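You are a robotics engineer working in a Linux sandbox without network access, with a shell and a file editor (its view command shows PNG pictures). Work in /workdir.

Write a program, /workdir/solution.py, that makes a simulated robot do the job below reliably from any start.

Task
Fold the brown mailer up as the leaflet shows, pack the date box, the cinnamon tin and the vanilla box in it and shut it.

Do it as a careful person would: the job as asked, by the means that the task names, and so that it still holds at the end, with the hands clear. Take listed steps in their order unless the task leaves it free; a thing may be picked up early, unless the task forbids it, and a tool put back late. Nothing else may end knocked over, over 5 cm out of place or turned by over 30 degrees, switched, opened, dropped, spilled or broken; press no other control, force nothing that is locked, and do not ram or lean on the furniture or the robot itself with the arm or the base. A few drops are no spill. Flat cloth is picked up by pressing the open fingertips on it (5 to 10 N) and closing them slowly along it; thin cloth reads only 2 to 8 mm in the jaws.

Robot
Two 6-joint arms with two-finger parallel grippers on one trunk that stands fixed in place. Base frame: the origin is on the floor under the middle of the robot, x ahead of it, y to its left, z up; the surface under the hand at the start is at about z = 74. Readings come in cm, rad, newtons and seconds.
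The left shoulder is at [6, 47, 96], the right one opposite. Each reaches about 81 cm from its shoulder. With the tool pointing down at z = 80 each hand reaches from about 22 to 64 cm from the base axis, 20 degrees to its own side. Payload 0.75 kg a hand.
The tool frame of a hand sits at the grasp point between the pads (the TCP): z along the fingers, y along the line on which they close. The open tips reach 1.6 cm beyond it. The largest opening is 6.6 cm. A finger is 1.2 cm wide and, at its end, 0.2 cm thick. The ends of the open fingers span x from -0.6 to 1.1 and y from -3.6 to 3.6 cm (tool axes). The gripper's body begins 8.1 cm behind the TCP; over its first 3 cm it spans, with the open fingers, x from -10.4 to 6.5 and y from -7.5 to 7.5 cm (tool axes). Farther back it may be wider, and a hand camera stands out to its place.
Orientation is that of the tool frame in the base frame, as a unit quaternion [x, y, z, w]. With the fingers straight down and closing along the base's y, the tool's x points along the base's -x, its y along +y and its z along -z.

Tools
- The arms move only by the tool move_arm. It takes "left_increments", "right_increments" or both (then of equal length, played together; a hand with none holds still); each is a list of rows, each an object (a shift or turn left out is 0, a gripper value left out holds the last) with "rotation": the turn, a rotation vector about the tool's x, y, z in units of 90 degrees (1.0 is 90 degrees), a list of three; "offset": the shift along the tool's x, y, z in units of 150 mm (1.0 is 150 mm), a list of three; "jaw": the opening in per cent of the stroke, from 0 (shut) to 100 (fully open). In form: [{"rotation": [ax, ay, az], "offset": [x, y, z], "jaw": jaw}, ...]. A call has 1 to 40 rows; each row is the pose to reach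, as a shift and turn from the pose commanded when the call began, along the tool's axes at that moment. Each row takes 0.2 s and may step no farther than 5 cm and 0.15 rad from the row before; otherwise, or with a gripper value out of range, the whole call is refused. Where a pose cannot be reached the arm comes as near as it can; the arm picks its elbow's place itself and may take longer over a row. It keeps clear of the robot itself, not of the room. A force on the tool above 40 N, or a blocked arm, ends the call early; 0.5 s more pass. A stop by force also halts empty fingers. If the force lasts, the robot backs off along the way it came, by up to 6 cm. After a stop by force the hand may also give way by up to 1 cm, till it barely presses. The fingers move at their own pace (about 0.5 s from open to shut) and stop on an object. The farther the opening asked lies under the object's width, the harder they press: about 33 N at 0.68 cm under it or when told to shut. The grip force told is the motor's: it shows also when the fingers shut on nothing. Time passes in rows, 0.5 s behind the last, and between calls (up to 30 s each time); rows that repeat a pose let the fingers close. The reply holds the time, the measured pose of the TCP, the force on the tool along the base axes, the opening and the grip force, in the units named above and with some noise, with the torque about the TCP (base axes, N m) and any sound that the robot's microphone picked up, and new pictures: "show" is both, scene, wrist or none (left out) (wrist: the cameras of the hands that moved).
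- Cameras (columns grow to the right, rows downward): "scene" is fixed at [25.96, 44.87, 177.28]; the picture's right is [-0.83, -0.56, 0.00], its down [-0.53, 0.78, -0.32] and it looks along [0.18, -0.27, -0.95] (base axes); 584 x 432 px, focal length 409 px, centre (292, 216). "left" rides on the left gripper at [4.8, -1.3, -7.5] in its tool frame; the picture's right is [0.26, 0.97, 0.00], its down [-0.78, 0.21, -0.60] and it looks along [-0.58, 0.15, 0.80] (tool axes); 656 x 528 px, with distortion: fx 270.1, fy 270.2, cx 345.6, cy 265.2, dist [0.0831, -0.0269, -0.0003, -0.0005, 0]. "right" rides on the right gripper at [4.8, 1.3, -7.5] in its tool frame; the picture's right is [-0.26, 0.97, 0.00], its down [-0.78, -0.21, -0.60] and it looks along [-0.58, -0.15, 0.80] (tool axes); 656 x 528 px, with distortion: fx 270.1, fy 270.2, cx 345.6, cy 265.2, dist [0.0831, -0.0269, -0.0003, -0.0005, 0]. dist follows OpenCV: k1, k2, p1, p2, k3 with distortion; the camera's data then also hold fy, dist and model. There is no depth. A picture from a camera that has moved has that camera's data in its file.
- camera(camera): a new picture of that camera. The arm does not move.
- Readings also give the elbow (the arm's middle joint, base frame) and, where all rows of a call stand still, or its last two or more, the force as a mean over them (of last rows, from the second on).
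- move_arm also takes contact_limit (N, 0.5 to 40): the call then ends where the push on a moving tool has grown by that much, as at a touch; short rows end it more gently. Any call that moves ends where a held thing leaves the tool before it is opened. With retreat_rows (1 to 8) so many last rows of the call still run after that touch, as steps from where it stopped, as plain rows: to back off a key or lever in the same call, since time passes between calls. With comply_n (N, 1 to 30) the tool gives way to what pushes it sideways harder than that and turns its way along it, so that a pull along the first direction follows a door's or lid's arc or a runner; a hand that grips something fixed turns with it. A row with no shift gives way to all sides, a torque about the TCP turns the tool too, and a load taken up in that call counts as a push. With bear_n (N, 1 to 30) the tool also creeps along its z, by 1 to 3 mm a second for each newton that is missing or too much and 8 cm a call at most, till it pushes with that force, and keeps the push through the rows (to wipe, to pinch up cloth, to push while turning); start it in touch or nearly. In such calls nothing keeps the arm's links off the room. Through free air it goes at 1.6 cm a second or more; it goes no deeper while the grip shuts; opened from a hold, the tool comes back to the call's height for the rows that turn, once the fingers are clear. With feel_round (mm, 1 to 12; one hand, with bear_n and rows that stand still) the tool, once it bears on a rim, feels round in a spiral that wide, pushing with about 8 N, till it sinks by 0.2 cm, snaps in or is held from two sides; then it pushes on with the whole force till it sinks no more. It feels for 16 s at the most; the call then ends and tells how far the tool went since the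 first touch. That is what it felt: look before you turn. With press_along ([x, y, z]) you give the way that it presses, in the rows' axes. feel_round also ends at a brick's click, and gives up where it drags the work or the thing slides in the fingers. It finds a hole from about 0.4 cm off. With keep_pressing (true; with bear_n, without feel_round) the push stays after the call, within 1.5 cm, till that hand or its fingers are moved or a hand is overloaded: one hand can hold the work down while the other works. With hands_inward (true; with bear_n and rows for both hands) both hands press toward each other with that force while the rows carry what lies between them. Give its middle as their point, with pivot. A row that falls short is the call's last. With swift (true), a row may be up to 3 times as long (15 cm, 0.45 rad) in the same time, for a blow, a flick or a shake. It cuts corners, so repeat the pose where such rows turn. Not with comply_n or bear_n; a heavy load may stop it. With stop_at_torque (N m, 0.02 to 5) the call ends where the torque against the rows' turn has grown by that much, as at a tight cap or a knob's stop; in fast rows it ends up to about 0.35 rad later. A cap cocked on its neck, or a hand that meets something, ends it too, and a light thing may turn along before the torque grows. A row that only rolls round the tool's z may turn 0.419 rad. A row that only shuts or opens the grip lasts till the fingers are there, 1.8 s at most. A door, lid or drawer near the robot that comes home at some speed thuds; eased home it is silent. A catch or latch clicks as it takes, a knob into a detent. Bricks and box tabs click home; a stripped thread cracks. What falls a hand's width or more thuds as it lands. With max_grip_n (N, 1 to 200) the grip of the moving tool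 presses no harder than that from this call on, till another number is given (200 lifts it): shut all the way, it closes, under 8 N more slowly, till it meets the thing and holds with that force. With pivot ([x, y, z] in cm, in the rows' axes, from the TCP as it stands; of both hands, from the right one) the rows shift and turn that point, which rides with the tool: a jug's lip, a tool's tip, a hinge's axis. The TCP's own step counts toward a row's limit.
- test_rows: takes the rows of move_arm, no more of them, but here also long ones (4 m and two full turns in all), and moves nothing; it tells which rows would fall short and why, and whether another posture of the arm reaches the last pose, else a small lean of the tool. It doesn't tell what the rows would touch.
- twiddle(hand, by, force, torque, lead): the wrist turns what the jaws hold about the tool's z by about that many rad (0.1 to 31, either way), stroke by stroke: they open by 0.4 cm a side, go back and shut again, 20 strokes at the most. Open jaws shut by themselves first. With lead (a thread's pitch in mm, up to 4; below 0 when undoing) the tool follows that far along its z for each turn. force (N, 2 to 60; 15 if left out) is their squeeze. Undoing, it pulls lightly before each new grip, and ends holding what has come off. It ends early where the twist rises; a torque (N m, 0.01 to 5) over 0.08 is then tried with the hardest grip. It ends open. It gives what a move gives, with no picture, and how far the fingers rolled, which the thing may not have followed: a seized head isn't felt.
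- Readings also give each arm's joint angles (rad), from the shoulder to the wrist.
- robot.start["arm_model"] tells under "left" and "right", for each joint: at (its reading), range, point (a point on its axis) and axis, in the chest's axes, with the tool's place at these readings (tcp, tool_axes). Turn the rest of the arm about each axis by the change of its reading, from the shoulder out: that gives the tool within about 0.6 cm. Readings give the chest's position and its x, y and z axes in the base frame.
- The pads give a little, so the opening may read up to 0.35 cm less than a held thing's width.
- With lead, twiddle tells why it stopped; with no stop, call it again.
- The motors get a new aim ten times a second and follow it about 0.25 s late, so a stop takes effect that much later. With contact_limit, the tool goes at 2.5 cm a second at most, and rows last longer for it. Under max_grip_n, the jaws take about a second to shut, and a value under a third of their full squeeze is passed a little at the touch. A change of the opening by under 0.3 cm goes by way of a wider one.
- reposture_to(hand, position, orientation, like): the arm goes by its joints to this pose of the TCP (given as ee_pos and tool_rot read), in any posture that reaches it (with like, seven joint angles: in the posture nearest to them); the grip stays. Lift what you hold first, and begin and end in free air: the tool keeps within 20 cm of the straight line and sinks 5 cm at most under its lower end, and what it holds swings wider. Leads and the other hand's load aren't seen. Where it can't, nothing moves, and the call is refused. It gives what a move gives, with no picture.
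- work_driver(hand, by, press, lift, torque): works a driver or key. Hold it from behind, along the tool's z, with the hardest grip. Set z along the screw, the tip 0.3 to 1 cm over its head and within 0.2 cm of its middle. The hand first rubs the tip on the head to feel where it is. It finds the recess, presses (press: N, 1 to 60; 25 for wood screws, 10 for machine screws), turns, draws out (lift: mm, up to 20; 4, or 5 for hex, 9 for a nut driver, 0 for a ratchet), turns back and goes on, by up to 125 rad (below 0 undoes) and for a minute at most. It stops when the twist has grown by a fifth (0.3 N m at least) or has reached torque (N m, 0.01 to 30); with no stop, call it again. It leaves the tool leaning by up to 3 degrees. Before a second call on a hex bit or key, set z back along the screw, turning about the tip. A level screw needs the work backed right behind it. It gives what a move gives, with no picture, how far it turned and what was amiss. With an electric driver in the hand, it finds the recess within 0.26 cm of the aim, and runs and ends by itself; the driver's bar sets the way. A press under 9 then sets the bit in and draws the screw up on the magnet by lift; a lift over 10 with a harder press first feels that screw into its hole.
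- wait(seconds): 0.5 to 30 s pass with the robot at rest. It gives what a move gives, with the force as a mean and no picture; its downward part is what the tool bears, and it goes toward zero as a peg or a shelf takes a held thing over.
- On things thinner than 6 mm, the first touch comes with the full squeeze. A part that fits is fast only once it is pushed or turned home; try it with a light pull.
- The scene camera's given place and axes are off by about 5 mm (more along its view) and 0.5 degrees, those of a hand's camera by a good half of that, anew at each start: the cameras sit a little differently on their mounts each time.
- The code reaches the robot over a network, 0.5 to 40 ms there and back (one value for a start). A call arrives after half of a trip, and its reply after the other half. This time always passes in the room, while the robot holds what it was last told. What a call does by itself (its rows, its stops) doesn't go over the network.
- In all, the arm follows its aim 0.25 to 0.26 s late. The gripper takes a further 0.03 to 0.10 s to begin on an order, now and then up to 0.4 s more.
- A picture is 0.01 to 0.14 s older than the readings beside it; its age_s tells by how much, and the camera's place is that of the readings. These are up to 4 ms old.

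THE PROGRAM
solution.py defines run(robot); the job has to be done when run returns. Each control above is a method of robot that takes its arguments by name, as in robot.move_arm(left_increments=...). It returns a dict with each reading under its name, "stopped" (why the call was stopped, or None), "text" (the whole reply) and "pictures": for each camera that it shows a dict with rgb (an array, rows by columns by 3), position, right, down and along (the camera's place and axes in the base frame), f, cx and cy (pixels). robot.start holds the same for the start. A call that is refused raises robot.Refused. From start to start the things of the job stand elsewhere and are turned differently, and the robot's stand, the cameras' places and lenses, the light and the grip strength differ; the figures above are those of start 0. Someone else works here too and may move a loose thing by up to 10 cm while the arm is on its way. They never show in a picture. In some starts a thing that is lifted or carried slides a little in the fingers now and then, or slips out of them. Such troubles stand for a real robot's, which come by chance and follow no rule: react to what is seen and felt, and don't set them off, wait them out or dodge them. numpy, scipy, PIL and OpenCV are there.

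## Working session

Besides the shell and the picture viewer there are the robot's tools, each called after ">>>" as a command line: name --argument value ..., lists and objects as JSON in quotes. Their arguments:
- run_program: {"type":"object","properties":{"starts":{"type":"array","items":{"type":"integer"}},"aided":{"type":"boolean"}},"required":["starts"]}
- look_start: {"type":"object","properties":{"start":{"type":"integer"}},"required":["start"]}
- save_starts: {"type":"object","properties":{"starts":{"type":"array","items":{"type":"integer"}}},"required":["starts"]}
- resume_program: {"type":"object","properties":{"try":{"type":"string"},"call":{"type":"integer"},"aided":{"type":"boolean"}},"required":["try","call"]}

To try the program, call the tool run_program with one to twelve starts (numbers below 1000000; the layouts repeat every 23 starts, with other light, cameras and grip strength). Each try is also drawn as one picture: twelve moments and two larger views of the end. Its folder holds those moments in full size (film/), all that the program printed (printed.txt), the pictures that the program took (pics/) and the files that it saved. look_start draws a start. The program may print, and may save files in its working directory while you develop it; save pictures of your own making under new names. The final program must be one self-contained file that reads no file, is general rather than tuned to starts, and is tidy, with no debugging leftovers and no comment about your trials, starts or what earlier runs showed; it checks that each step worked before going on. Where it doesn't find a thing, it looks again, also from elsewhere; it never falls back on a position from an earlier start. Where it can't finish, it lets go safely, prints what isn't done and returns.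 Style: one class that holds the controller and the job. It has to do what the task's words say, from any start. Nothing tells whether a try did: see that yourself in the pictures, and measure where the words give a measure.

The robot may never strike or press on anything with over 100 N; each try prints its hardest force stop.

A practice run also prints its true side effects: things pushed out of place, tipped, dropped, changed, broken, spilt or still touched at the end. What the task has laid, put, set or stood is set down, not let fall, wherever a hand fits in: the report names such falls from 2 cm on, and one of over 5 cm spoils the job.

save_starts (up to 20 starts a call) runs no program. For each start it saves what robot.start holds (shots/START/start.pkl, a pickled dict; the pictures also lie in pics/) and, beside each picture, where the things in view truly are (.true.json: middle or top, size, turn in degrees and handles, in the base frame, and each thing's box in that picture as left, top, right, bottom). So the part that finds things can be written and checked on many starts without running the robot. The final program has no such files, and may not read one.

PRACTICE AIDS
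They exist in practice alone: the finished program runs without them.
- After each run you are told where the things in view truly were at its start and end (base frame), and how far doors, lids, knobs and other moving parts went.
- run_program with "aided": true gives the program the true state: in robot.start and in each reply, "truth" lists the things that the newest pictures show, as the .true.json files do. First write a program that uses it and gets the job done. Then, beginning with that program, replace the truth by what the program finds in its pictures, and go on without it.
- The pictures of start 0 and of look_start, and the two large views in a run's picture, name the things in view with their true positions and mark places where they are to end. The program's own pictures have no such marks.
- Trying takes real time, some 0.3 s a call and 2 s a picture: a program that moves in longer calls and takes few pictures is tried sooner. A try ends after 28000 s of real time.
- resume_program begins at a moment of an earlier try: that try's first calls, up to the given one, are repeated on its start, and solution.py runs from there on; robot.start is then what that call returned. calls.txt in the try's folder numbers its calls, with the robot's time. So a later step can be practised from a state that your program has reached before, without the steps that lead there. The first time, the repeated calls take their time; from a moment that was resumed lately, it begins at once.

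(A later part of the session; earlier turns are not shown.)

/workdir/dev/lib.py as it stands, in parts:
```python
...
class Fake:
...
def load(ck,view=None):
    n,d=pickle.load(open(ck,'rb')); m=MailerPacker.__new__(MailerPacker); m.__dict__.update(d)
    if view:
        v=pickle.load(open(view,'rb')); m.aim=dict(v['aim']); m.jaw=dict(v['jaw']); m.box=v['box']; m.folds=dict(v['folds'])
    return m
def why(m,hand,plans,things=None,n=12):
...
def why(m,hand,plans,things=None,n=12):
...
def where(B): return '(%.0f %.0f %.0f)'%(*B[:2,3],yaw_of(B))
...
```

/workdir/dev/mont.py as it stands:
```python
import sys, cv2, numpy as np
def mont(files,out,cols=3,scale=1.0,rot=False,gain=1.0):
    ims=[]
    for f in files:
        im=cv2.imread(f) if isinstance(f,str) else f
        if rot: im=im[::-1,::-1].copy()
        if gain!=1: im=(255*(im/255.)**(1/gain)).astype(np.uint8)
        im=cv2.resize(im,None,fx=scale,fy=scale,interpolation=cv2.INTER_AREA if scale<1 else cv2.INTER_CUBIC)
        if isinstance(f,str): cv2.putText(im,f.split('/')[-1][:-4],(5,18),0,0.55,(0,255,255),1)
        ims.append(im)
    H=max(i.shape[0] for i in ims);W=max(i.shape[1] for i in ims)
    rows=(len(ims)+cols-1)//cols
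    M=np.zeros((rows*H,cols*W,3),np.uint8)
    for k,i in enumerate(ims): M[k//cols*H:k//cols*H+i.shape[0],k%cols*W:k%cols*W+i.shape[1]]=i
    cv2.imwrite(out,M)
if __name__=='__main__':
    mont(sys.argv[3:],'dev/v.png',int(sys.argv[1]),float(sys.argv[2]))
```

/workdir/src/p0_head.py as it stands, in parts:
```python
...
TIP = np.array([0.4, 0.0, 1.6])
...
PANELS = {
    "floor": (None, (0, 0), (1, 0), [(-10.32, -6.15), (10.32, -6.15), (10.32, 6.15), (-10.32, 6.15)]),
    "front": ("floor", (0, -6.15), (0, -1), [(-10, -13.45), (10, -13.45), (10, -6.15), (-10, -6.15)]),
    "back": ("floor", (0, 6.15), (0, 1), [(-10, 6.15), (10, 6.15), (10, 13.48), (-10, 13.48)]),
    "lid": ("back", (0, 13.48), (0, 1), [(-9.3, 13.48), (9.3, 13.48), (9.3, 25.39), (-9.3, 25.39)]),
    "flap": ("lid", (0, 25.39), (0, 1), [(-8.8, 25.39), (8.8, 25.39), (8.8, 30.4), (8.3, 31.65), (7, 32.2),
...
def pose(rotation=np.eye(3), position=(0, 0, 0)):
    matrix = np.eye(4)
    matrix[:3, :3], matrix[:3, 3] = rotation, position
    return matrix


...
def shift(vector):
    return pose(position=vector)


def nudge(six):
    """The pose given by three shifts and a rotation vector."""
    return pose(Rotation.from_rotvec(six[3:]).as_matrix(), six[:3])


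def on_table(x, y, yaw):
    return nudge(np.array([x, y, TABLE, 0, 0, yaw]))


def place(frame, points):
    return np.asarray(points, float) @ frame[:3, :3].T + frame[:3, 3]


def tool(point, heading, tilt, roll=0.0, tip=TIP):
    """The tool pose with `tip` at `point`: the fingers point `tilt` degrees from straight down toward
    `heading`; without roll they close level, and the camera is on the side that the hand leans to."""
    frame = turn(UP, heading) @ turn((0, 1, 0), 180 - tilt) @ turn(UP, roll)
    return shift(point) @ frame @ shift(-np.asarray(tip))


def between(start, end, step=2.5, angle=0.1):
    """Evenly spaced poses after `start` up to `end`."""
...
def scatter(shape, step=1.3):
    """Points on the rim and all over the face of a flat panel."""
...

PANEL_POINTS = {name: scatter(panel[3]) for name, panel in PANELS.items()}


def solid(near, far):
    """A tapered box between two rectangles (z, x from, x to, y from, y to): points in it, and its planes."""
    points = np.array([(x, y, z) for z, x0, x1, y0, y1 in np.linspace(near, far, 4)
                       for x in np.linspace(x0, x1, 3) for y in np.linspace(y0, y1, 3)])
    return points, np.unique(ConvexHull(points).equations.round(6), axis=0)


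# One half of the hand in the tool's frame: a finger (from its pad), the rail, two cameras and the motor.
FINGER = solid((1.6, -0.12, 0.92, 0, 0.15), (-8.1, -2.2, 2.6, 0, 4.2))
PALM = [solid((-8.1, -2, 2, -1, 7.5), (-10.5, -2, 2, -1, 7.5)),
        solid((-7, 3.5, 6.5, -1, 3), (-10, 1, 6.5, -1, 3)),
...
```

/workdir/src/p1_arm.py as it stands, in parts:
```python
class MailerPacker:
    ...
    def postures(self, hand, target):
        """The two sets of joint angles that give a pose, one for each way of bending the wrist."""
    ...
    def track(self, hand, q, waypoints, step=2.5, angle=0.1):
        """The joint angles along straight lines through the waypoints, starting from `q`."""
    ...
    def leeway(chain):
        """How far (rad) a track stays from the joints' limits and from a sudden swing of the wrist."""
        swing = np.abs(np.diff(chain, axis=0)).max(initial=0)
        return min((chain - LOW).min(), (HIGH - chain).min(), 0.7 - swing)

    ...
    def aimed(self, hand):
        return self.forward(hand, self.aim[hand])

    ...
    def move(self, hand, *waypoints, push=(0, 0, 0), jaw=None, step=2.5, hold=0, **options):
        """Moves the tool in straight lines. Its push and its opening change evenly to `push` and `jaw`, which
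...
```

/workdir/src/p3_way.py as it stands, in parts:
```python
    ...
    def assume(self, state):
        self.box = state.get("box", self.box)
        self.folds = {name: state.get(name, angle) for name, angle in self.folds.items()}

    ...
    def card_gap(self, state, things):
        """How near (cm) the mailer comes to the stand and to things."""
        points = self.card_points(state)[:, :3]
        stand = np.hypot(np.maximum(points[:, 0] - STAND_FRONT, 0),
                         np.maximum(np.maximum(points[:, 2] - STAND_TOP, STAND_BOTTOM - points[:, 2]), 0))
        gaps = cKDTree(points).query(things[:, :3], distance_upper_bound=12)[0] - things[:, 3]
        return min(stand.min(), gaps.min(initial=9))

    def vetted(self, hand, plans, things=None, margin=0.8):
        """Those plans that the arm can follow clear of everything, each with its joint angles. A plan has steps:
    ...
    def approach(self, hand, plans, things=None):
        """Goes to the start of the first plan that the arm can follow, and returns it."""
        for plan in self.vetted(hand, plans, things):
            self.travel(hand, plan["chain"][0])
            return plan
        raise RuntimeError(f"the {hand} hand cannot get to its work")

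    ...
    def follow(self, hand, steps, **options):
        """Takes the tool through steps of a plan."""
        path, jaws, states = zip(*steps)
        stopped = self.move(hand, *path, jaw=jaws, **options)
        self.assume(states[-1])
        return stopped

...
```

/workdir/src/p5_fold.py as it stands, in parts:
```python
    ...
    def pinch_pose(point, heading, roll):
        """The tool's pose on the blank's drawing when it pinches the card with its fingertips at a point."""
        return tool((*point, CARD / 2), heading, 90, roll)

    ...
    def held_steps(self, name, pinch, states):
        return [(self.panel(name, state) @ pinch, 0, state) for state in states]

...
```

```bash
cd /workdir; cat src/p5_fold.py dev/harness.py dev/lib.py dev/build.py dev/show.py dev/e10.py dev/e8.py
```

```text
    # ---------------------------------------------------------------------------------------- holding down

    def felt(self, hand):
        return np.array(self.reply[f"{hand}_wrist_force"])

    def bear(self, hand, force):
        """Presses down until the tool feels this force."""
        for _ in range(12):
            missing = force - self.felt(hand)[2]
            if abs(missing) < 1 + force / 10:
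                return
            self.move(hand, push=self.push[hand] - np.clip(0.6 * missing, -10, 6) * UP, hold=1)

    def touch_down(self, hand, plan, force):
        """Lowers the fingertips along a plan's first steps on to what lies there, and presses on it."""
        self.travel(hand, plan["chain"][0])
        self.move(hand, plan["path"][1], jaw=STROKE)
        self.move(hand, shift(0.05 * UP) @ plan["path"][2], step=0.5, hold=1)
        self.bear(hand, force)

    def give_way(self, hand, tip=TIP):
        """Takes the place where a fingertip has got to as the aim."""
        gap = place(self.here(hand), tip) - place(self.aimed(hand), tip)
        self.steer(hand, self.track(hand, self.aim[hand], [shift(gap) @ self.aimed(hand)])[-1], False)

    def lift_off(self, hand):
        """Takes the pressing fingertips off."""
        self.move(hand)
        self.move(hand, shift(6 * UP) @ self.aimed(hand))

    def lies_flat(self, name):
        return name is None or abs(self.folds[name]) < 4 and self.lies_flat(PANELS[name][0])

    def press_plans(self, hand, spots):
        """Ways to set the open fingertips on spots (u, v) of panels that lie flat, the most upright first."""
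        for tilt, spot, swerve, roll in itertools.product(range(0, 46, 9), spots, (0, 20, -20, 40, -40), (0, 180)):
            point = place(self.box, (*spot, CARD))
            heading, corner = self.bearing(hand, point) + swerve, TIP + (0.5 - roll / 180, 0, 0)
            yield {"steps": [(tool(point + height * UP, heading, tilt, roll, corner), STROKE, {}) for height in (6, 1, 0)],
                   "touch": [name for name in PANELS if self.lies_flat(name)]}

    def swept(self, hand, plan):
        """All the room that a hand and the mailer take up during a plan."""
        parts = [part for q, (_, jaw, _) in zip(plan["chain"], plan["steps"]) for part in self.arm_points(hand, q, jaw)]
        return np.vstack(parts + [self.card_points(state, self.moved_by(state)) for _, _, state in plan["steps"]])

    @staticmethod
    def moved_by(state):
        """The panels that move with these creases."""
        names = []
        for name, (parent, *_) in PANELS.items():
            if name in state or parent in names:
                names.append(name)
        return names

    # ---------------------------------------------------------------------------------------- ploughing

    def plough_plans(self, name, contacts):
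        """Ways to lift a flat panel by pushing the rear fingertip against its edge: friction carries it.
        A contact is a point of the edge and the heading of the push, both on the blank."""
        for (u, v, heading), tilt, roll in itertools.product(contacts, (15, 5), (90, -90)):
            tip, along = TIP - (0, np.sign(roll) * STROKE / 2, 0), about_z(np.radians(heading))[:, 0]
            facing = self.box @ tool((0, 0, 0), heading, tilt, roll)
            states = [{name: angle} for angle in (0, 0, 0, *range(0, 43, 7))]
            points = [place(self.box, (u, v, height) - 0.7 * along) for height in (4.5, 0.9, 0.05)]
            points += [place(self.panel(name, state), (u, v, 0.1)) for state in states[3:]]
            yield {"steps": [(pose(facing[:3, :3], point) @ shift(-tip), STROKE, state)
                             for point, state in zip(points, states)],
                   "touch": [name], "tip": tip, "spots": list(self.spots_along((u, v), along[:2])),
                   "ways": [self.panel(name, state)[:3, :3] @ along for state in states[3:]]}

    def spots_along(self, start, way):
        """Spots well inside flat panels on a line over the blank, the farthest first."""
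        flat = [np.float32(PANELS[name][3]) for name in PANELS if self.lies_flat(name)]
        for distance in range(48, 17, -3):
            spot = start + distance * way
            if all(any(cv2.pointPolygonTest(shape, tuple(spot + gap), True) > -0.4 for shape in flat)
                   for gap in ((0, 0), (3, 0), (0, 3), (-3, 0), (0, -3))):
                yield spot

    def plough(self, hand, plan, force):
        """Follows a plough plan while the other hand holds the blank. Returns how high the edge came."""
        path, tip, ways = plan["path"], plan["tip"], plan["ways"]
        self.touch_down(hand, plan, 4)
        down = self.push[hand][2] + 2
        for _ in range(8):
            self.give_way(hand, tip)
            self.move(hand, push=7 * ways[0] + down * UP, hold=1)
            if -self.felt(hand) @ ways[0] > max(self.felt(hand)[2], 0) + 3.5:
                break
            down += np.clip(0.5 * (self.felt(hand)[2] - 2), -1.5, 5)
        push, height = force, 0.0
        self.move(hand, push=push * ways[0] + (down + 1) * UP, hold=1)
        self.give_way(hand, tip)
        offset = shift(place(self.aimed(hand), tip) - place(path[3], tip))
        for waypoint, way in zip(path[4:], ways[1:]):
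            push = min(push + 0.6 * (force + self.felt(hand) @ way), force + 8)
            self.move(hand, offset @ waypoint, push=push * way, step=0.3)
            if -self.felt(hand) @ way < 6:
                break
            height = place(self.here(hand), tip)[2] - TABLE
        else:
            self.move(hand, push=(0, 0, 0), step=1.0)
        self.move(hand, shift(-2.5 * ways[0] + UP) @ self.aimed(hand), step=1.5)
        return height

    # ------------------------------------------------------------------------------ scooping and pinching

    @staticmethod
    def pinch_pose(point, heading, roll):
        """The tool's pose on the blank's drawing when it pinches the card with its fingertips at a point."""
        return tool((*point, CARD / 2), heading, 90, roll)

    def scoop_steps(self, name, pinch, depth, state):
        """Slips the lower finger under a panel's raised edge and lifts the panel till it lies along the finger."""
        under = self.panel(name, state) @ shift((STROKE - CARD) / 2 * UP) @ pinch
        tip = TIP - (0, np.sign(under[2, 1]) * STROKE / 2, 0)
        edge = place(self.panel(name) @ pinch, TIP - (0, 0, depth))
        edge[2] = max(edge[2] - 1.45, TABLE + 0.45)
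        inward = unit(under[:3, 2] * (1, 1, 0))
        points = [edge - 3.5 * inward + 5 * UP, edge - 1.8 * inward, edge + 0.9 * inward]
        return [(pose(under[:3, :3], point) @ shift(-tip), STROKE, {}) for point in points] + [(under, STROKE, state)]

    def held_steps(self, name, pinch, states):
        return [(self.panel(name, state) @ pinch, 0, state) for state in states]

    def let_go(self, hand, opening=2.5, back=6):
        """Opens a pinch and draws the fingers off."""
        self.move(hand, jaw=opening, hold=1)
        self.move(hand, self.aimed(hand) @ shift((0, 0, -back)), step=1.5)

    def carry_states(self, start, goal):
        """The box sliding and turning from one place on the table to another."""
        return [{"box": box} for box in between(start, goal, 3.0, 0.15)]

    # ------------------------------------------------------------------------------ the front and back walls

    def ear_plans(self, wall, raising):
        """Ways to scoop up a wall's left ear and pinch it, and then, if raising, to turn the wall past upright."""
        ear, sign = f"left {wall} ear", 1 if wall == "back" else -1
        for angle, entry, skew in itertools.product((45, 55), (10, 0, -15, -30), (33, 27) if raising else (0,)):
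            along = about_z(np.radians(-sign * entry))[:2, 0]
            first = self.pinch_pose((-15.75, sign * (10.2 + entry / 25)) + 3.3 * along, -sign * entry, -sign * 90)
            pinch = self.pinch_pose((-12.1, sign * 11.1), -sign * skew, -sign * 90) if raising else first
            states = [{ear: angle}] + [{wall: OVERBEND * part, ear: np.interp(part, (0, 0.7), (angle, 5))}
                                       for part in np.linspace(0, 1, 10)[1:] if raising]
            steps = self.scoop_steps(ear, first, 3.3, states[0]) + self.scoop_steps(ear, pinch, 3.3, states[0])[-1:]
            yield {"steps": steps + self.held_steps(ear, pinch, states), "touch": [ear, wall], "pinch": pinch}

    def plan_ear(self, wall, raising):
        """Plans for holding the blank down, for lifting the wall's left ear and for what is done with it."""
        ear, sign = f"left {wall} ear", 1 if wall == "back" else -1
        contacts = [(-15.75, sign * 11.7, -sign * heading) for heading in (18, 26, 34, 42)]
        contacts += [(-14.6, sign * 12.4, -sign * 58), (-15.75, sign * 9.2, 0)]
        with self.imagining({ear: max(self.folds[ear], 17)}):
            work = next(self.vetted("left", self.ear_plans(wall, raising), self.clutter), None)
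        if work:
            scoop = self.swept("left", dict(work, steps=work["steps"][:6]))
            with self.imagining({ear: 0}):
                for plough in self.vetted("left", self.plough_plans(ear, contacts), self.clutter):
                    room = np.vstack([self.clutter, scoop, self.swept("left", plough)])
                    for holding in self.vetted("right", self.press_plans("right", plough["spots"]), room, 1.2):
                        return holding, plough, work
        return None

    def pinch_ear(self, wall, raising):
        """Gets a wall's left ear off the table and between the left fingers. Returns the plan that is begun."""
        ear = f"left {wall} ear"
        holding, plough, _ = self.plan_ear(wall, raising)
        self.touch_down("right", holding, 26)
        for _ in range(3):
            if self.folds[ear] < 12:
                self.folds[ear] = max(self.folds[ear], np.degrees(np.arcsin(self.plough("left", plough, 18) / 5.75)) - 20)
                self.note("left", "ploughed %.0f" % self.folds[ear])
        plan = self.approach("left", self.ear_plans(wall, raising), self.clutter)
        self.follow("left", plan["steps"][1:2], step=1.5)
        self.follow("left", plan["steps"][2:5], step=0.8)
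        self.follow("left", plan["steps"][5:6], step=0.7, hold=2)
        self.lift_off("right")
        return plan


# ======== development harness (not part of the final program) ========
import pickle, base64, zlib, time, traceback
np.set_printoptions(precision=2, suppress=True, linewidth=200)
def short(n): return n.replace('brown mailer ','').replace('right ','R').replace('left ','L').replace(' wall','').replace('wall ','').replace('lid wing','wing').replace('tuck ','').replace(' ','')
def yaw_of(T): return np.degrees(np.arctan2(T[1,0],T[0,0]))
LOG=[]
NAMES={'front wall':'front','back wall':'back','lid':'lid','tuck flap':'flap',**{f'{d} {a}':f'{d} {b}' for d in HANDS for a,b in (('front ear','front ear'),('back ear','back ear'),('outer wall','outer'),('wall top','top'),('inner wall','inner'),('lid wing','wing'))}}
MID={'front':(0,-9.8),'back':(0,9.8),'lid':(0,19.65),'flap':(0,29.0),**{f'{d} {a}':(SIDE[d]*u,0) for d in HANDS for a,u in (('outer',13.97),('top',17.97),('inner',21.85))}}
class Spy:
    def __init__(s,robot,n=0): s.r=robot; s.n=n; s.start=robot.start; s.Refused=robot.Refused; s.truth={}; s.new={}; s.sounds=[]
    def __getattr__(s,name):
        if name.startswith('__'): raise AttributeError(name)
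        def f(**kw):
            r=getattr(s.r,name)(**kw); s.n+=1
            if r.get('truth'): s.new={t['name']:t for t in r['truth']}; s.truth.update(s.new)
            if r.get('stopped'): print('   [%d] STOPPED'%s.n,r['stopped'])
            for l in r['text'].split('\n'):
                if 'sound' in l.lower() or 'heard' in l or 'click' in l or 'thud' in l or 'out of reach' in l: print('   [%d]'%s.n,l[:150])
            return r
        return f
class Dev(MailerPacker):
    def play(s,h,orders,options):
        r=MailerPacker.play(s,h,orders,options)
        if not r: LOG.append((s.robot.n,h,s.sent[h],s.joints(h)-s.zero[h],np.r_[s.reply[h+'_wrist_force'],s.reply[h+'_wrist_torque']],s.way[h].copy(),s.push[h].copy(),s.aim[h]-s.zero[h]))
        return r
    def ang(s,cam,*names):
        v=s.look(cam); s.keep(v); T={short(n):t for n,t in s.robot.new.items()}
        return ' '.join('%s=%.1f'%(n,T[n]['now']) if n in T else n+'=?' for n in names)
    def note(s,h,tag,tip=TIP): s.rep(h,tag,tip)
    def truth_box(s):
        T={n.replace('brown mailer ',''):t for n,t in s.robot.new.items()}
        t=T.get('brown mailer')
        if t is None: return None
        return on_table(t['centre'][0],t['centre'][1],np.radians(t['yaw']))
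    def observe(s,tag=''):
        s.see(tag)
        for n,t in s.robot.new.items():
            if n.startswith('brown mailer ') and 'now' in t: s.folds[NAMES[n[13:]]]=t['now']
        B=s.truth_box()
        if B is None: print('   no box in truth'); return
        P,Q=[(0,0)],[B[:2,3]]; F=panel_frames(s.folds)
        for n,t in s.robot.new.items():
            if n.startswith('brown mailer ') and 'now' in t and NAMES[n[13:]] in MID and s.lies_flat(NAMES[n[13:]]): P.append(MID[NAMES[n[13:]]]); Q.append(t['centre'][:2])
        if len(P)>2:
            P,Q=np.array(P,float),np.array(Q,float); a=P-P.mean(0); b=Q-Q.mean(0); y=np.arctan2((a[:,0]*b[:,1]-a[:,1]*b[:,0]).sum(),(a*b).sum())
            B=on_table(*(Q.mean(0)-about_z(y)[:2,:2]@P.mean(0)),y)
        if not hasattr(s,'fix'): s.fix=s.box@np.linalg.inv(B)
        s.box=s.fix@B
        b=s.robot.truth.get('goods board')
        if b and len(s.clutter)==0:
            g=np.array([(x,y,z) for x in np.linspace(-.5,.5,11)*b['size'][0] for y in np.linspace(-.5,.5,13)*b['size'][1] for z in (1.6,)])
            s.clutter=balls(place(s.fix@on_table(*b['centre'][:2],np.radians(b['yaw'])),g))
    def ck(s,name):
        d={k:v for k,v in s.__dict__.items() if k not in ('robot','sightings','reply') and not k.startswith('_')}
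        d['reply']={k:v for k,v in s.reply.items() if k not in ('pictures','arm_model','truth')}
        pickle.dump((s.robot.n,d),open('ck_%s.pkl'%name,'wb')); print('== ck',name,'call',s.robot.n,'t=%.0f'%s.reply['clock'])
    def see(s,tag='',cam='scene'):
        v=s.look(cam); T=s.robot.new
        print('   [%d]'%s.robot.n,tag,' '.join('%s=%.0f'%(short(n),t['now']) for n,t in sorted(T.items()) if 'now' in t and abs(t['now'])>0.7),[(t['centre'],t['yaw'],t['tilt']) for n,t in T.items() if n=='brown mailer'])
        s.keep(v,tag); return v
    def keep(s,v,tag=''):
        pickle.dump(dict(view={k:x for k,x in v.items() if k!='log'},box=s.box,folds=dict(s.folds),truth=dict(s.robot.truth),new=list(s.robot.new),aim={h:s.joints(h) for h in HANDS},jaw=dict(s.jaw),tag=tag),open('v%03d.pkl'%s.robot.n,'wb'))
    def rep(s,h,tag='',tip=TIP):
        B=np.linalg.inv(s.box); a=place(B@s.here(h),tip); b=place(B@s.aimed(h),tip)
        print('   [%d]'%s.robot.n,tag,h[0],'tip',a,'err',a-b,'F',B[:3,:3]@np.array(s.reply[h+'_wrist_force']),'w',s.reply[h+'_width'])
def run(robot):
    if CK:
        n,d=pickle.loads(zlib.decompress(base64.b64decode(CK))); m=Dev.__new__(Dev); m.__dict__.update(d); m.robot=Spy(robot,n)
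    else: m=Dev(Spy(robot))
    try: experiment(m)
    except Exception: print(''.join(traceback.format_exc().splitlines(True)[-7:]))
    pickle.dump(LOG,open('log.pkl','wb'))
import sys,pickle,json,glob,time,os
import numpy as np
np.set_printoptions(precision=2,suppress=True,linewidth=200)
SRC=''.join(open(f).read() for f in sorted(glob.glob('/workdir/src/p[0-8]*.py')))
exec(compile(SRC,'src','exec'))
sys.path.insert(0,'/workdir/dev')
from mont import mont
class Fake:
    def __init__(s,i):
        s.start=pickle.load(open(f'/workdir/shots/{i}/start.pkl','rb')); s.pics=dict(s.start['pictures'])
        s.truth={t['name']:t for c in ('left','right','scene') for t in json.load(open(glob.glob(f'/workdir/shots/{i}/pics/*{c}.true.json')[0]))['things']}
    def camera(s,camera): return {'pictures':{camera:s.pics[camera]}}
def yaw_of(T): return np.degrees(np.arctan2(T[1,0],T[0,0]))

def load(ck,view=None):
    n,d=pickle.load(open(ck,'rb')); m=MailerPacker.__new__(MailerPacker); m.__dict__.update(d)
    if view:
        v=pickle.load(open(view,'rb')); m.aim=dict(v['aim']); m.jaw=dict(v['jaw']); m.box=v['box']; m.folds=dict(v['folds'])
    return m
def why(m,hand,plans,things=None,n=12):
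    things=m.surroundings(hand) if things is None else things
    k=0
    for plan in plans:
        path,touch,jaw=plan['path'],plan.get('touch',()),plan.get('jaw',STROKE)
        rest=[x for x in PANELS if x not in touch and not plan.get('carries')]
        for q in m.postures(hand,path[0]):
            ch=m.track(hand,q,path[1:],99,9); lw=m.leeway(ch)
            if lw<-0.1: continue
            c=[m.clearance(hand,q,jaw,np.vstack([things,m.card_points(f,rest)]),m.card_points(f,touch)) for q,f in zip(ch,plan.get('folds',[None]*len(path)))]
            print('z',path[-1][:3,2],'y',path[-1][:3,1],'lee %.2f'%lw,'clear',np.array(c)); k+=1
        if k>=n: break
def why(m,hand,plans,things=None,n=12):
    things=m.surroundings(hand) if things is None else things
    k=0
    for plan in plans:
        path,jaws,states=zip(*plan['steps']); touch=plan.get('touch',()); rest=[x for x in PANELS if x not in touch]
        for q in ([plan['from']] if 'from' in plan else m.postures(hand,path[0])):
            ch=m.track(hand,q,path,99,9)[1:]; lw=m.leeway(ch)
            if lw<-0.15: continue
            c=[m.clearance(hand,q,j,np.vstack([things,m.card_points(f,rest)]),m.card_points(f,touch)) for q,j,f in zip(ch,jaws,states)]
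            print('z',path[-1][:3,2],'lee %.2f'%lw,'clear',np.round(c,1)); k+=1
        if k>=n: break
def layout(i):
    f=Fake(i); m=MailerPacker(f); t=f.truth; b=t.get('brown mailer') or t.get('brown mailer inside')
    m.box=on_table(*b['centre'][:2],np.radians(b['yaw'])); b=t.get('goods board')
    if b is None:
        c=t['cinnamon tin']; b=dict(centre=c['centre'],yaw=c['yaw'])
    g=np.array([(x,y,1.6) for x in np.linspace(-9.5,9.5,11) for y in np.linspace(-12.5,12.5,13)]+[(x,y,3.2) for x in np.linspace(-6,6,7) for y in np.linspace(-10.5,10.5,11)])
    m.clutter=balls(place(on_table(*b['centre'][:2],np.radians(b['yaw'])),g)); return m
def where(B): return '(%.0f %.0f %.0f)'%(*B[:2,3],yaw_of(B))
def showlog(run,ck,a,b,tip=TIP,hand=None,box=None):
    m=load(ck); B=np.linalg.inv(m.box if box is None else box)
    for n,h,sent,q,w,way,push,aim in pickle.load(open(run+'/log.pkl','rb')):
        if a<=n<=b and hand in (None,h):
            T=B@m.forward(h,q+m.zero[h]); A=B@m.forward(h,aim+m.zero[h])
            print(n,h[0],'tip',place(T,tip),'aim',place(A,tip),'F',(B[:3,:3]@w[:3]).round(1),'push',(B[:3,:3]@push).round(1),'y',T[:3,1].round(1))
import sys,glob,pickle,base64,zlib,os
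# usage: build.py experiment.py [checkpoint.pkl]   |   build.py final
os.chdir('/workdir')
src=''.join(open(f).read() for f in sorted(glob.glob('src/p[0-8]*.py')))
if sys.argv[1]=='final': out=src+open('src/p9_run.py').read()
else:
    ck=''
    if len(sys.argv)>2:
        b=open(sys.argv[2],'rb').read(); ck=base64.b64encode(zlib.compress(b)).decode(); print('resume: try',os.path.dirname(sys.argv[2]),'call',pickle.loads(b)[0])
    out=src+open('dev/harness.py').read()+open(sys.argv[1]).read()+'\nCK=%r\n'%ck
compile(out,'solution.py','exec'); open('solution.py','w').write(out)
# show.py RUN calls... [crop l t r b] [scale]
import sys,pickle,numpy as np,cv2
def show(run,calls,crop=None,k=1,cols=3,out='/workdir/dev/v.png',gain=1.0):
    ims=[]
    for c in calls:
        d=pickle.load(open(f'{run}/v{c:03d}.pkl','rb')); im=d['view']['rgb']
        if crop: im=im[crop[1]:crop[3],crop[0]:crop[2]]
        im=cv2.resize(np.clip(im*gain,0,255).astype(np.uint8),None,fx=k,fy=k,interpolation=cv2.INTER_CUBIC).copy()
        cv2.putText(im,str(c),(4,16),0,0.55,(255,255,0),2); ims.append(im)
    H=max(i.shape[0] for i in ims); W=max(i.shape[1] for i in ims)
    ims=[np.pad(i,((0,H-i.shape[0]),(0,W-i.shape[1]),(0,0))) for i in ims]
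    while len(ims)%cols and len(ims)>cols: ims.append(ims[0]*0)
    cv2.imwrite(out,np.vstack([np.hstack(ims[i:i+cols]) for i in range(0,len(ims),cols)])[...,::-1])
if __name__=='__main__':
    a=sys.argv
    show(a[1],[int(x) for x in a[2].split(',')],eval(a[3]) if len(a)>3 else None,float(a[4]) if len(a)>4 else 1,int(a[5]) if len(a)>5 else 3)
def experiment(m):
    h='left'; E='left back ear'; cur=[90]
    m.follow(h,m.held_steps(E,m.pinch,m.carry_states(m.box,shift((7,2,0))@m.box)),step=1.5)
    def go(a,lift=0.0):
        m.follow(h,[(shift(lift*UP*np.clip((s['back']-110)/50,0,1))@p,j,s) for p,j,s in m.held_steps(E,m.pinch,[{'back':x,E:np.interp(x,(0,60,100,170),(45,5,5,-42))} for x in np.linspace(cur[0],a,6)[1:]])],step=1.5,hold=1); cur[0]=a
        m.rep(h,str(a)); m.see()
    for a in (120,140,160,175): go(a,0.3)
    m.robot.wait(seconds=15); m.see()
    go(90); go(55); go(90); m.let_go(h); m.see(); m.ck('creased'); m.robot.wait(seconds=30); m.see()
def experiment(m):
    m.clutter=NOTHING; m.observe(); h='left'; E='left back ear'
    plan=m.pinch_ear('back',True); S=plan['steps']; m.rep(h,'pinched'); m.park('right'); m.see(); m.pinch=plan['pinch']; m.S=S; m.ck('pinch')
    for a,b in ((6,8),(8,10),(10,12),(12,14),(14,15)):
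        m.follow(h,S[a:b],step=1.2,hold=1); m.rep(h,str({k:round(v) for k,v in S[b-1][2].items()})); m.see()
    m.see('',h)
    m.follow(h,m.held_steps(E,m.pinch,[{'back':90}]),step=1.2,hold=1); m.see(); m.ck('back')
    m.let_go(h); m.see(); m.see('',h)
```

View /workdir/start0/pics/000_scene.png

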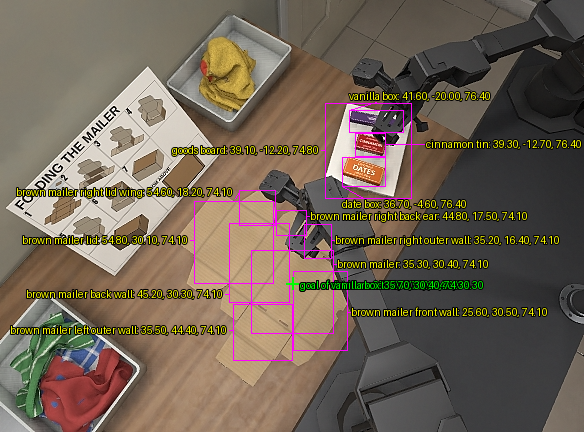

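```bash
cd /workdir; ls runs/032_start1; cat runs/032_start1/printed.txt | head -30; python3 dev/show.py runs/032_start1 $(ls runs/032_start1/v*.pkl | sed 's/.*v0*//; s/.pkl//' | head -6 | paste -sd,) "(130,100,430,380)" 1.4 3
```

```text
calls.txt
ck_creased.pkl
film
film.png
log.pkl
pics
printed.txt
solution.py
v111.pkl
v113.pkl
v115.pkl
v117.pkl
v119.pkl
v121.pkl
v123.pkl
v125.pkl
v128.pkl
v130.pkl
   [110] 120 l tip [-12.15   3.92   4.5 ] err [-0.07 -0.02 -0.15] F [-0.27  1.27 -1.3 ] w 0.21
   [111]  back=118 front=1 Lbackear=-4 Rbackear=1 Rwing=1 [([40.3, 22.6, 74.2], -84.0, 0)]
   [112] 140 l tip [-12.05   2.82   3.98] err [-0.1  -0.04 -0.13] F [-0.93  1.5  -0.6 ] w 0.2
   [113]  back=136 front=1 Lbackear=-19 Rbackear=-2 Rwing=1 [([40.4, 22.5, 74.3], -84.0, 1)]
   [114] 160 l tip [-11.97   2.52   3.69] err [-0.26  0.61  0.4 ] F [0.13 3.85 2.2 ] w 0.46
   [115]  back=144 front=2 Lbackear=-26 Rbackear=-14 [([40.3, 22.4, 74.3], -84.0, 2)]
   [116] 175 l tip [-11.75   2.49   3.38] err [-0.19  1.15  1.1 ] F [-4.99  1.06 19.2 ] w 0.75
   [117]  back=150 front=1 Lbackear=-34 Lwing=8 lid=2 Rbackear=-30 [([40.1, 22.2, 74.1], -85.0, 0)]
   [119]  back=156 front=1 Lbackear=-54 Lfrontear=11 Lwing=2 Louter=12 lid=2 Rbackear=-57 [([39.7, 22.2, 76.3], -87.0, 12)]
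   [120] 90 l tip [-12.16   5.96   5.04] err [-0.06 -0.01 -0.06] F [ 0.8  -2.19  1.3 ] w 0.18
   [121]  back=87 front=1 Lbackear=-20 Lfrontear=3 Linner=2 Lwing=11 Louter=7 Ltop=2 lid=2 Rbackear=-31 [([46.6, 20.8, 76.8], -54.0, 11)]
   [122] 55 l tip [-12.19   8.92   4.59] err [-0.11  0.18  0.21] F [-0.18 -1.49  2.1 ] w 0.2
   [123]  back=73 front=1 Lbackear=-12 Lfrontear=1 Linner=1 Lwing=19 Ltop=1 lid=1 Rbackear=-16 [([47.4, 20.8, 76.5], -55.0, 17)]
   [124] 90 l tip [-12.19   6.03   5.02] err [-0.1   0.07 -0.08] F [ 0.73  2.2  -0.6 ] w 0.2
   [125]  back=82 front=1 Lbackear=-39 Lfrontear=3 Linner=2 Lwing=10 Louter=5 Ltop=2 lid=1 Rbackear=-25 [([50.5, 21.5, 76.4], -35.0, 9)]
   [128]  back=81 Lbackear=-26 Lfrontear=1 Linner=1 Lwing=10 Ltop=1 lid=1 Rwing=1 [([50.6, 21.9, 74.1], -34.0, 0)]
== ck creased call 128 t=163
   [130]  back=81 Lbackear=-26 Lfrontear=1 Linner=1 Lwing=10 Ltop=1 lid=1 Rwing=1 [([50.6, 21.9, 74.1], -34.0, 0)]
```

View /workdir/dev/v.png

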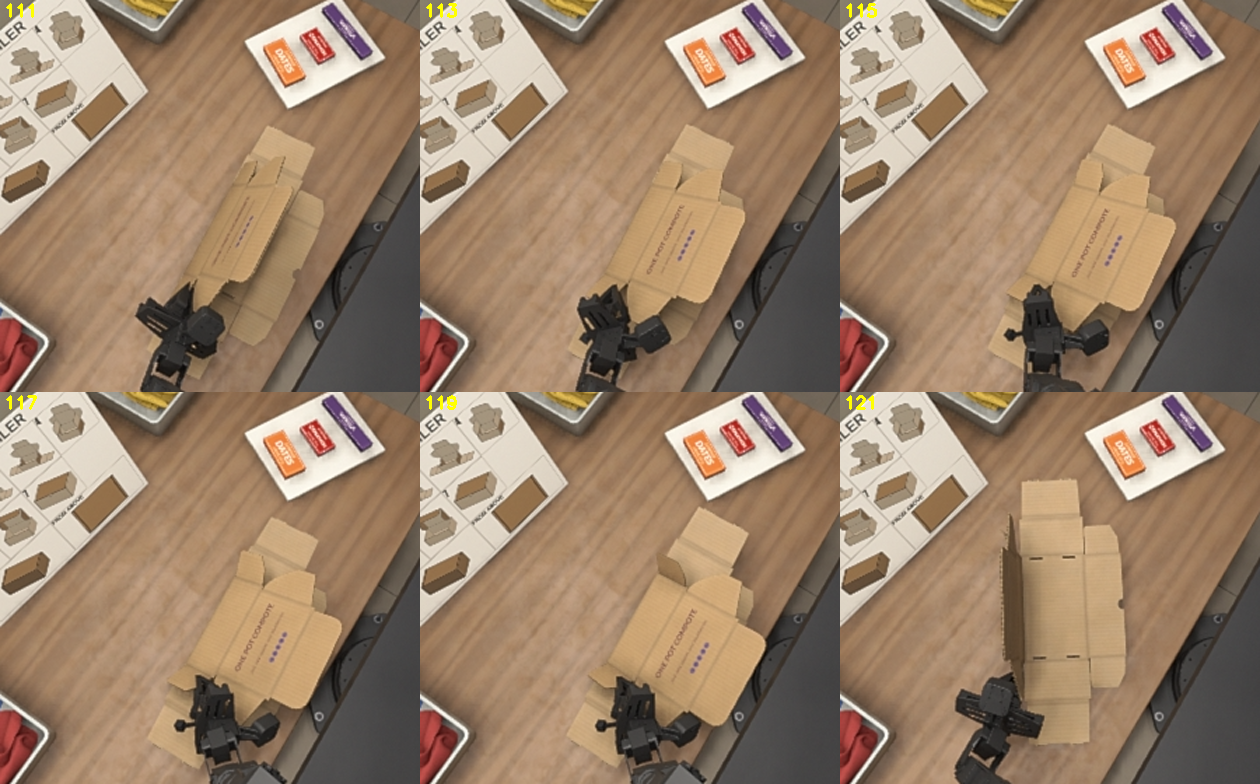

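```bash
cd /workdir; cat dev/lay.py; cat > dev/a.py <<'E'
from lib import *
for i in range(23):
    t=Fake(i).truth; b=t.get('goods board'); m=t.get('brown mailer') or t.get('brown mailer inside')
    others={n:(np.round(v['centre'][:2]).tolist()) for n,v in t.items() if not n.startswith('brown mailer') and n not in('goods board','date box','cinnamon tin','vanilla box')}
    if b:
        c=place(on_table(*b['centre'][:2],np.radians(b['yaw'])),[(sx*b['size'][0]/2,sy*b['size'][1]/2,0) for sx in(-1,1) for sy in (-1,1)])
        c=c[np.argsort(-c[:,1])][:2,:2]
    print(i,np.round(m['centre'][:2]),m['yaw'],'board',b and (np.round(b['centre'][:2]),b['yaw'],c.round().tolist()),others)
E
cd dev; python3 a.py
```

```text
exec(open('/workdir/dev/lib.py').read())
for i in range(4,23):
    f=Fake(i); t=f.truth; b=t.get('goods board'); mm=t.get('brown mailer') or t.get('brown mailer inside')
    o=[i,'blank',mm and (mm['centre'][:2],mm['yaw'])]
    if b:
        s=b['size']; c=np.array(b['centre']); R=about_z(np.radians(b['yaw']))
        cs=np.array([c+R@np.array([a*s[0]/2,d*s[1]/2,0]) for a in(-1,1) for d in(-1,1)])
        k=cs[np.argsort(-cs[:,1])][:2]; o+=['corners',np.round(k[:,:2]).astype(int).tolist(),'xmin %.0f'%cs[:,0].min()]
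    print(*o,'goods',[np.round(t[n]['centre'][:2]).astype(int).tolist() for n in('date box','cinnamon tin','vanilla box') if n in t])
ims=[]
for i in range(23):
    v=Fake(i).pics['scene']; v=dict(v,pose=pose(np.c_[v['right'],v['down'],v['along']],v['position']))
    X,Y=np.meshgrid(np.arange(90,0,-0.5),np.arange(80,-60,-0.5),indexing='ij')
    p=project(v,np.stack([X,Y,X*0+74],-1)).astype(np.float32)
    im=cv2.remap(v['rgb'],p[...,0],p[...,1],1)[...,::-1].copy(); cv2.putText(im,str(i),(4,18),0,0.6,(0,255,255),2)
    cv2.line(im,(160,0),(160,180),(255,255,0),1); cv2.line(im,(0,100),(280,100),(255,255,0),1); ims.append(im)
mont(ims,'/workdir/dev/v.png',5)
0 [35. 30.] -91.0 board (array([ 39., -12.]), -162.0, [[44.0, 3.0], [26.0, -3.0]]) {}
1 [35. 20.] -80.0 board (array([ 49., -23.]), 152.0, [[46.0, -7.0], [63.0, -16.0]]) {}
2 [40. 23.] -66.0 board (array([ 50., -25.]), -82.0, [[61.0, -14.0], [36.0, -18.0]]) {}
3 [28. 23.] -86.0 board (array([ 44., -26.]), 0.0, [[35.0, -13.0], [54.0, -13.0]]) {}
4 [31. 14.] -74.0 board None {}
5 [36. 29.] -66.0 board None {}
6 [40. 24.] -69.0 board (array([ 39., -16.]), 95.0, [[51.0, -6.0], [26.0, -8.0]]) {}
7 [27. 32.] -93.0 board (array([ 41., -13.]), 167.0, [[35.0, 1.0], [53.0, -3.0]]) {}
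8 [32. 18.] -90.0 board (array([ 49., -30.]), -124.0, [[44.0, -15.0], [65.0, -29.0]]) {}
9 [38. 32.] -92.0 board (array([ 35., -13.]), 0.0, [[26.0, -1.0], [45.0, -1.0]]) {}
10 [44. 27.] -57.0 board (array([ 41., -20.]), 58.0, [[36.0, -5.0], [57.0, -19.0]]) {}
11 [32. 25.] -60.0 board (array([ 43., -18.]), -117.0, [[37.0, -4.0], [59.0, -15.0]]) {}
12 [34. 25.] -87.0 board (array([ 40., -17.]), 70.0, [[32.0, -4.0], [55.0, -13.0]]) {}
13 [38. 11.] -59.0 board (array([ 38., -37.]), 76.0, [[29.0, -25.0], [53.0, -31.0]]) {}
14 [34. 20.] -79.0 board (array([ 44., -24.]), 173.0, [[36.0, -11.0], [55.0, -13.0]]) {}
15 [44. 28.] -32.0 board (array([ 35., -17.]), 1.0, [[44.0, -5.0], [25.0, -5.0]]) {}
16 [34. 32.] -114.0 board None {}
17 [38. 22.] -66.0 board (array([ 44., -23.]), 18.0, [[49.0, -9.0], [31.0, -14.0]]) {}
18 [34. 29.] -57.0 board (array([ 47., -20.]), -179.0, [[57.0, -8.0], [38.0, -8.0]]) {}
19 [38. 29.] -90.0 board (array([ 44., -15.]), 175.0, [[36.0, -2.0], [55.0, -3.0]]) {}
20 [41. 30.] -54.0 board (array([ 36., -18.]), -178.0, [[45.0, -5.0], [26.0, -6.0]]) {}
21 [50. 31.] 6.0 board (array([ 39., -16.]), 153.0, [[36.0, -1.0], [53.0, -10.0]]) {}
22 [33. 22.] -86.0 board (array([ 51., -23.]), -51.0, [[55.0, -7.0], [67.0, -22.0]]) {}
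```

```bash
cd /workdir
python3 - <<'E'
import re
p='/workdir/src/p0_head.py'; s=open(p).read()
s=s.replace('''PANEL_POINTS = {name: scatter(panel[3]) for name, panel in PANELS.items()}
''','''PANEL_POINTS = {name: scatter(panel[3]) for name, panel in PANELS.items()}
PANEL_RIMS = {name: ConvexHull(panel[3]).equations for name, panel in PANELS.items()}


def over_panel(name, points, margin=0.0):
    """Which points of the blank's drawing lie over a panel."""
    return (points[..., :2] @ PANEL_RIMS[name][:, :2].T + PANEL_RIMS[name][:, 2]).max(-1) < margin
''')
s=s.replace('''def solid(near, far):
    """A tapered box between two rectangles (z, x from, x to, y from, y to): points in it, and its planes."""
    points = np.array([(x, y, z) for z, x0, x1, y0, y1 in np.linspace(near, far, 4)''','''def solid(near, far, slices=4):
    """A tapered box between two rectangles (z, x from, x to, y from, y to): points in it, and its planes."""
    points = np.array([(x, y, z) for z, x0, x1, y0, y1 in np.linspace(near, far, slices)''')
s=s.replace('''FINGER = solid((1.6, -0.12, 0.92, 0, 0.15), (-8.1, -2.2, 2.6, 0, 4.2))
''','''FINGER, FINE_FINGER = (solid((1.6, -0.12, 0.92, 0, 0.15), (-8.1, -2.2, 2.6, 0, 4.2), slices) for slices in (4, 50))
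''')
open(p,'w').write(s)
E
cat > src/p6_work.py <<'E'

    # ------------------------------------------------------------------------------ pinching and pushing

    def pinch_plans(self, name, spots, headings, then=(), opening=5.0):
        """Ways to take a panel that stands free between the fingers, and then to take it through states."""
        for heading, spot, roll in itertools.product(headings, spots, (90, -90)):
            pinch = self.pinch_pose(spot, heading, roll)
            there = self.panel(name) @ pinch
            steps = [(there @ shift((0, 0, -back)), opening, {}) for back in (7, 3.5, 0)]
            yield {"steps": steps + self.held_steps(name, pinch, [{}, *then]), "touch": self.neighbours(name)}

    def neighbours(self, name):
        """A panel and those that go on from it in its plane."""
        return [name] + [other for other, (parent, *_) in PANELS.items() if parent == name and abs(self.folds[other]) < 30
                         or other == PANELS[name][0] and abs(self.folds[name]) < 30]

    def pinch(self, hand, plans):
        """Pinches a panel by the first plan that the arm can follow, and returns the plan's further steps."""
        plan = self.approach(hand, plans)
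        self.move(hand, jaw=plan["steps"][0][1])
        self.follow(hand, plan["steps"][1:3], step=1.5)
        self.follow(hand, plan["steps"][3:4], hold=4)
        return plan["steps"][4:]

    def holding_steps(self, hand, name, states):
        """The steps that take the panel which a hand holds through states."""
        return self.held_steps(name, np.linalg.inv(self.panel(name)) @ self.aimed(hand), states)

    def against(self, name, state, frame, jaw):
        """The tool's pose, shifted till the fingers just touch a panel's outer face."""
        panel, half = self.panel(name, state), FINE_FINGER[0] + (0, jaw / 2, 0)
        points = place(np.linalg.inv(panel) @ frame, np.vstack([half, half * (1, -1, 1)]))
        return shift(-points[over_panel(name, points), 2].max() * panel[:3, 2]) @ frame

    def push_plans(self, name, spot, states, facings, off=1.5):
        """Ways to take a panel through states with the shut fingertips on a spot of its outer face. A facing is
        the tool's heading, tilt and roll in the mailer's frame, at the start and at the end."""
        for first, last in facings:
            steps = []
            for state, facing in zip(states, np.linspace(first, last, len(states))):
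                frame = pose((self.box @ tool((0, 0, 0), *facing))[:3, :3], place(self.panel(name, state), (*spot, 0)))
                steps.append((self.against(name, state, frame @ shift(-TIP), 0), 0, state))
            near = shift(-off * self.panel(name, states[0])[:3, 2]) @ steps[0][0]
            yield {"steps": [(near @ shift((0, 0, -5)), 0, {}), (near, 0, {})] + steps, "touch": self.neighbours(name)}
E
cat > dev/a.py <<'E'
from lib import *
m=load('/workdir/runs/030_start1/ck_pinch.pkl'); print(where(m.box),{k:round(v) for k,v in m.folds.items() if abs(v)>1})
E='left back ear'
goal=on_table(40,27,np.radians(-115))
boxes=between(m.box,goal,99,9)
states=[{'back':a,E:np.interp(a,(0,70,100,138),(45,5,5,-17)),'box':nudge(np.zeros(6))@between(m.box,goal,np.linalg.norm(goal[:3,3]-m.box[:3,3])/9.99,9)[min(k,9)]} for k,a in enumerate(np.linspace(10,138,14))]
plan={'steps':m.holding_steps('left',E,states),'touch':[E,'back'],'from':m.aim['left']}
why(m,'left',[plan]); print([round(m.card_gap(s,m.clutter),1) for s in states])
p=next(m.vetted('left',[plan]),None); print(p is not None)
m.aim['left']=m.track('left',m.aim['left'],[s[0] for s in plan['steps']])[-1]; m.assume(states[-1]); m.jaw['left']=0
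t=time.time()
for tilt in (40,50,60):
  for hd in (180,165,150,195):
    for roll in (0,90,180,-90):
        P=list(m.vetted('right',m.push_plans('lid',(8,16),[{'back':a} for a in (138,150,165)],[((hd,tilt,roll),)*2])))
        if P: print(tilt,hd,roll,round(m.leeway(P[0]['chain']),2),end=' | ')
print(time.time()-t)
E
cd dev; python3 a.py
```

```text
(34 20 -79) {'left back ear': 45}
z [-0.12 -0.83 -0.55] lee 0.27 clear [2.1 2.1 1.8 1.6 1.5 1.4 1.3 1.3 1.3 1.3 1.3 1.3 1.4 1.5]
[np.float64(3.7), np.float64(4.6), np.float64(5.6), np.float64(5.6), np.float64(5.5), np.float64(5.4), np.float64(5.4), np.float64(5.4), np.float64(5.4), np.float64(5.6), np.float64(5.6), np.float64(5.6), np.float64(5.6), np.float64(5.6)]
True
50 180 0 0.05 | 50 195 0 0.03 | 50 195 180 0.04 | 50 195 -90 0.04 | 60 195 0 0.06 | 60 195 90 0.05 | 60 195 -90 0.06 | 0.9041750431060791
```

```bash
cd /workdir; python3 - <<'E'
p='/workdir/src/p6_work.py'; s=open(p).read()
a=s.index('    def against('); 
s=s[:a]+'''    def depth(self, name, state, frame, jaw):
        """How far (cm) the fingers reach through a panel's outer face."""
        half = FINE_FINGER[0] + (0, jaw / 2, 0)
        points = place(np.linalg.inv(self.panel(name, state)) @ frame, np.vstack([half, half * (1, -1, 1)]))
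        return points[over_panel(name, points), 2].max(initial=-9)

    def against(self, name, state, frame, jaw):
        """The tool's pose, shifted till the fingers just touch a panel's outer face."""
        return shift(-self.depth(name, state, frame, jaw) * self.panel(name, state)[:3, 2]) @ frame

    def push_plans(self, name, spot, states, facings, off=1.5):
        """Ways to take a panel through states with the shut fingertips on a spot of its outer face. A facing is
        the tool's heading, tilt and roll in the mailer's frame, at the start and at the end."""
        touch = self.neighbours(name)
        for first, last in facings:
            frames = [pose((self.box @ tool((0, 0, 0), *facing))[:3, :3], place(self.panel(name, state), (*spot, 0)))
                      for state, facing in zip(states, np.linspace(first, last, len(states)))]
            steps = [(self.against(name, state, frame @ shift(-TIP), 0), 0, state) for frame, state in zip(frames, states)]
            if all(self.depth(other, state, frame, 0) < 0.2 for frame, _, state in steps for other in touch):
                near = shift(-off * self.panel(name, states[0])[:3, 2]) @ steps[0][0]
                yield {"steps": [(near @ shift((0, 0, -5)), 0, {}), (near, 0, {})] + steps, "touch": touch}
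'''
open(p,'w').write(s)
E
cat > dev/a.py <<'E'
from lib import *
m=load('/workdir/runs/030_start1/ck_pinch.pkl')
for goal in (on_table(40,27,np.radians(-115)),on_table(39,30,np.radians(-90)),on_table(40,25,np.radians(-125))):
  m.box=goal; m.folds['back']=82; m.folds['left back ear']=-20; m.aim['left']=m.postures('left',tool((32,60,100),25,5))[0]
  t=time.time(); print(where(goal))
  for spot in ((8.3,16),(8.3,14.2)):
   for t0,t1 in ((90,55),(75,55),(75,45),(60,50)):
    for hd0,hd1 in ((200,180),(210,195),(200,200),(215,215)):
     for roll in (0,90,180,-90):
        P=list(m.vetted('right',m.push_plans('lid',spot,[{'back':a} for a in np.linspace(82,165,7)],[((hd0,t0,roll),(hd1,t1,roll))])))
        if P: print(spot[1],t0,t1,hd0,hd1,roll,round(m.leeway(P[0]['chain']),2),end=' | ')
  print(time.time()-t)
E
cd dev; python3 a.py
```

```text
(40 27 -115)
16 75 55 200 200 -90 0.05 | 7.819016933441162
(39 30 -90)
7.673419237136841
(40 25 -125)
16 90 55 215 215 0 0.04 | 16 90 55 215 215 -90 0.04 | 16 75 55 215 215 0 0.07 | 16 75 55 215 215 90 0.06 | 16 75 55 215 215 -90 0.07 | 16 75 45 215 215 -90 0.03 | 16 60 50 215 215 0 0.05 | 16 60 50 215 215 -90 0.06 | 9.831079483032227
```

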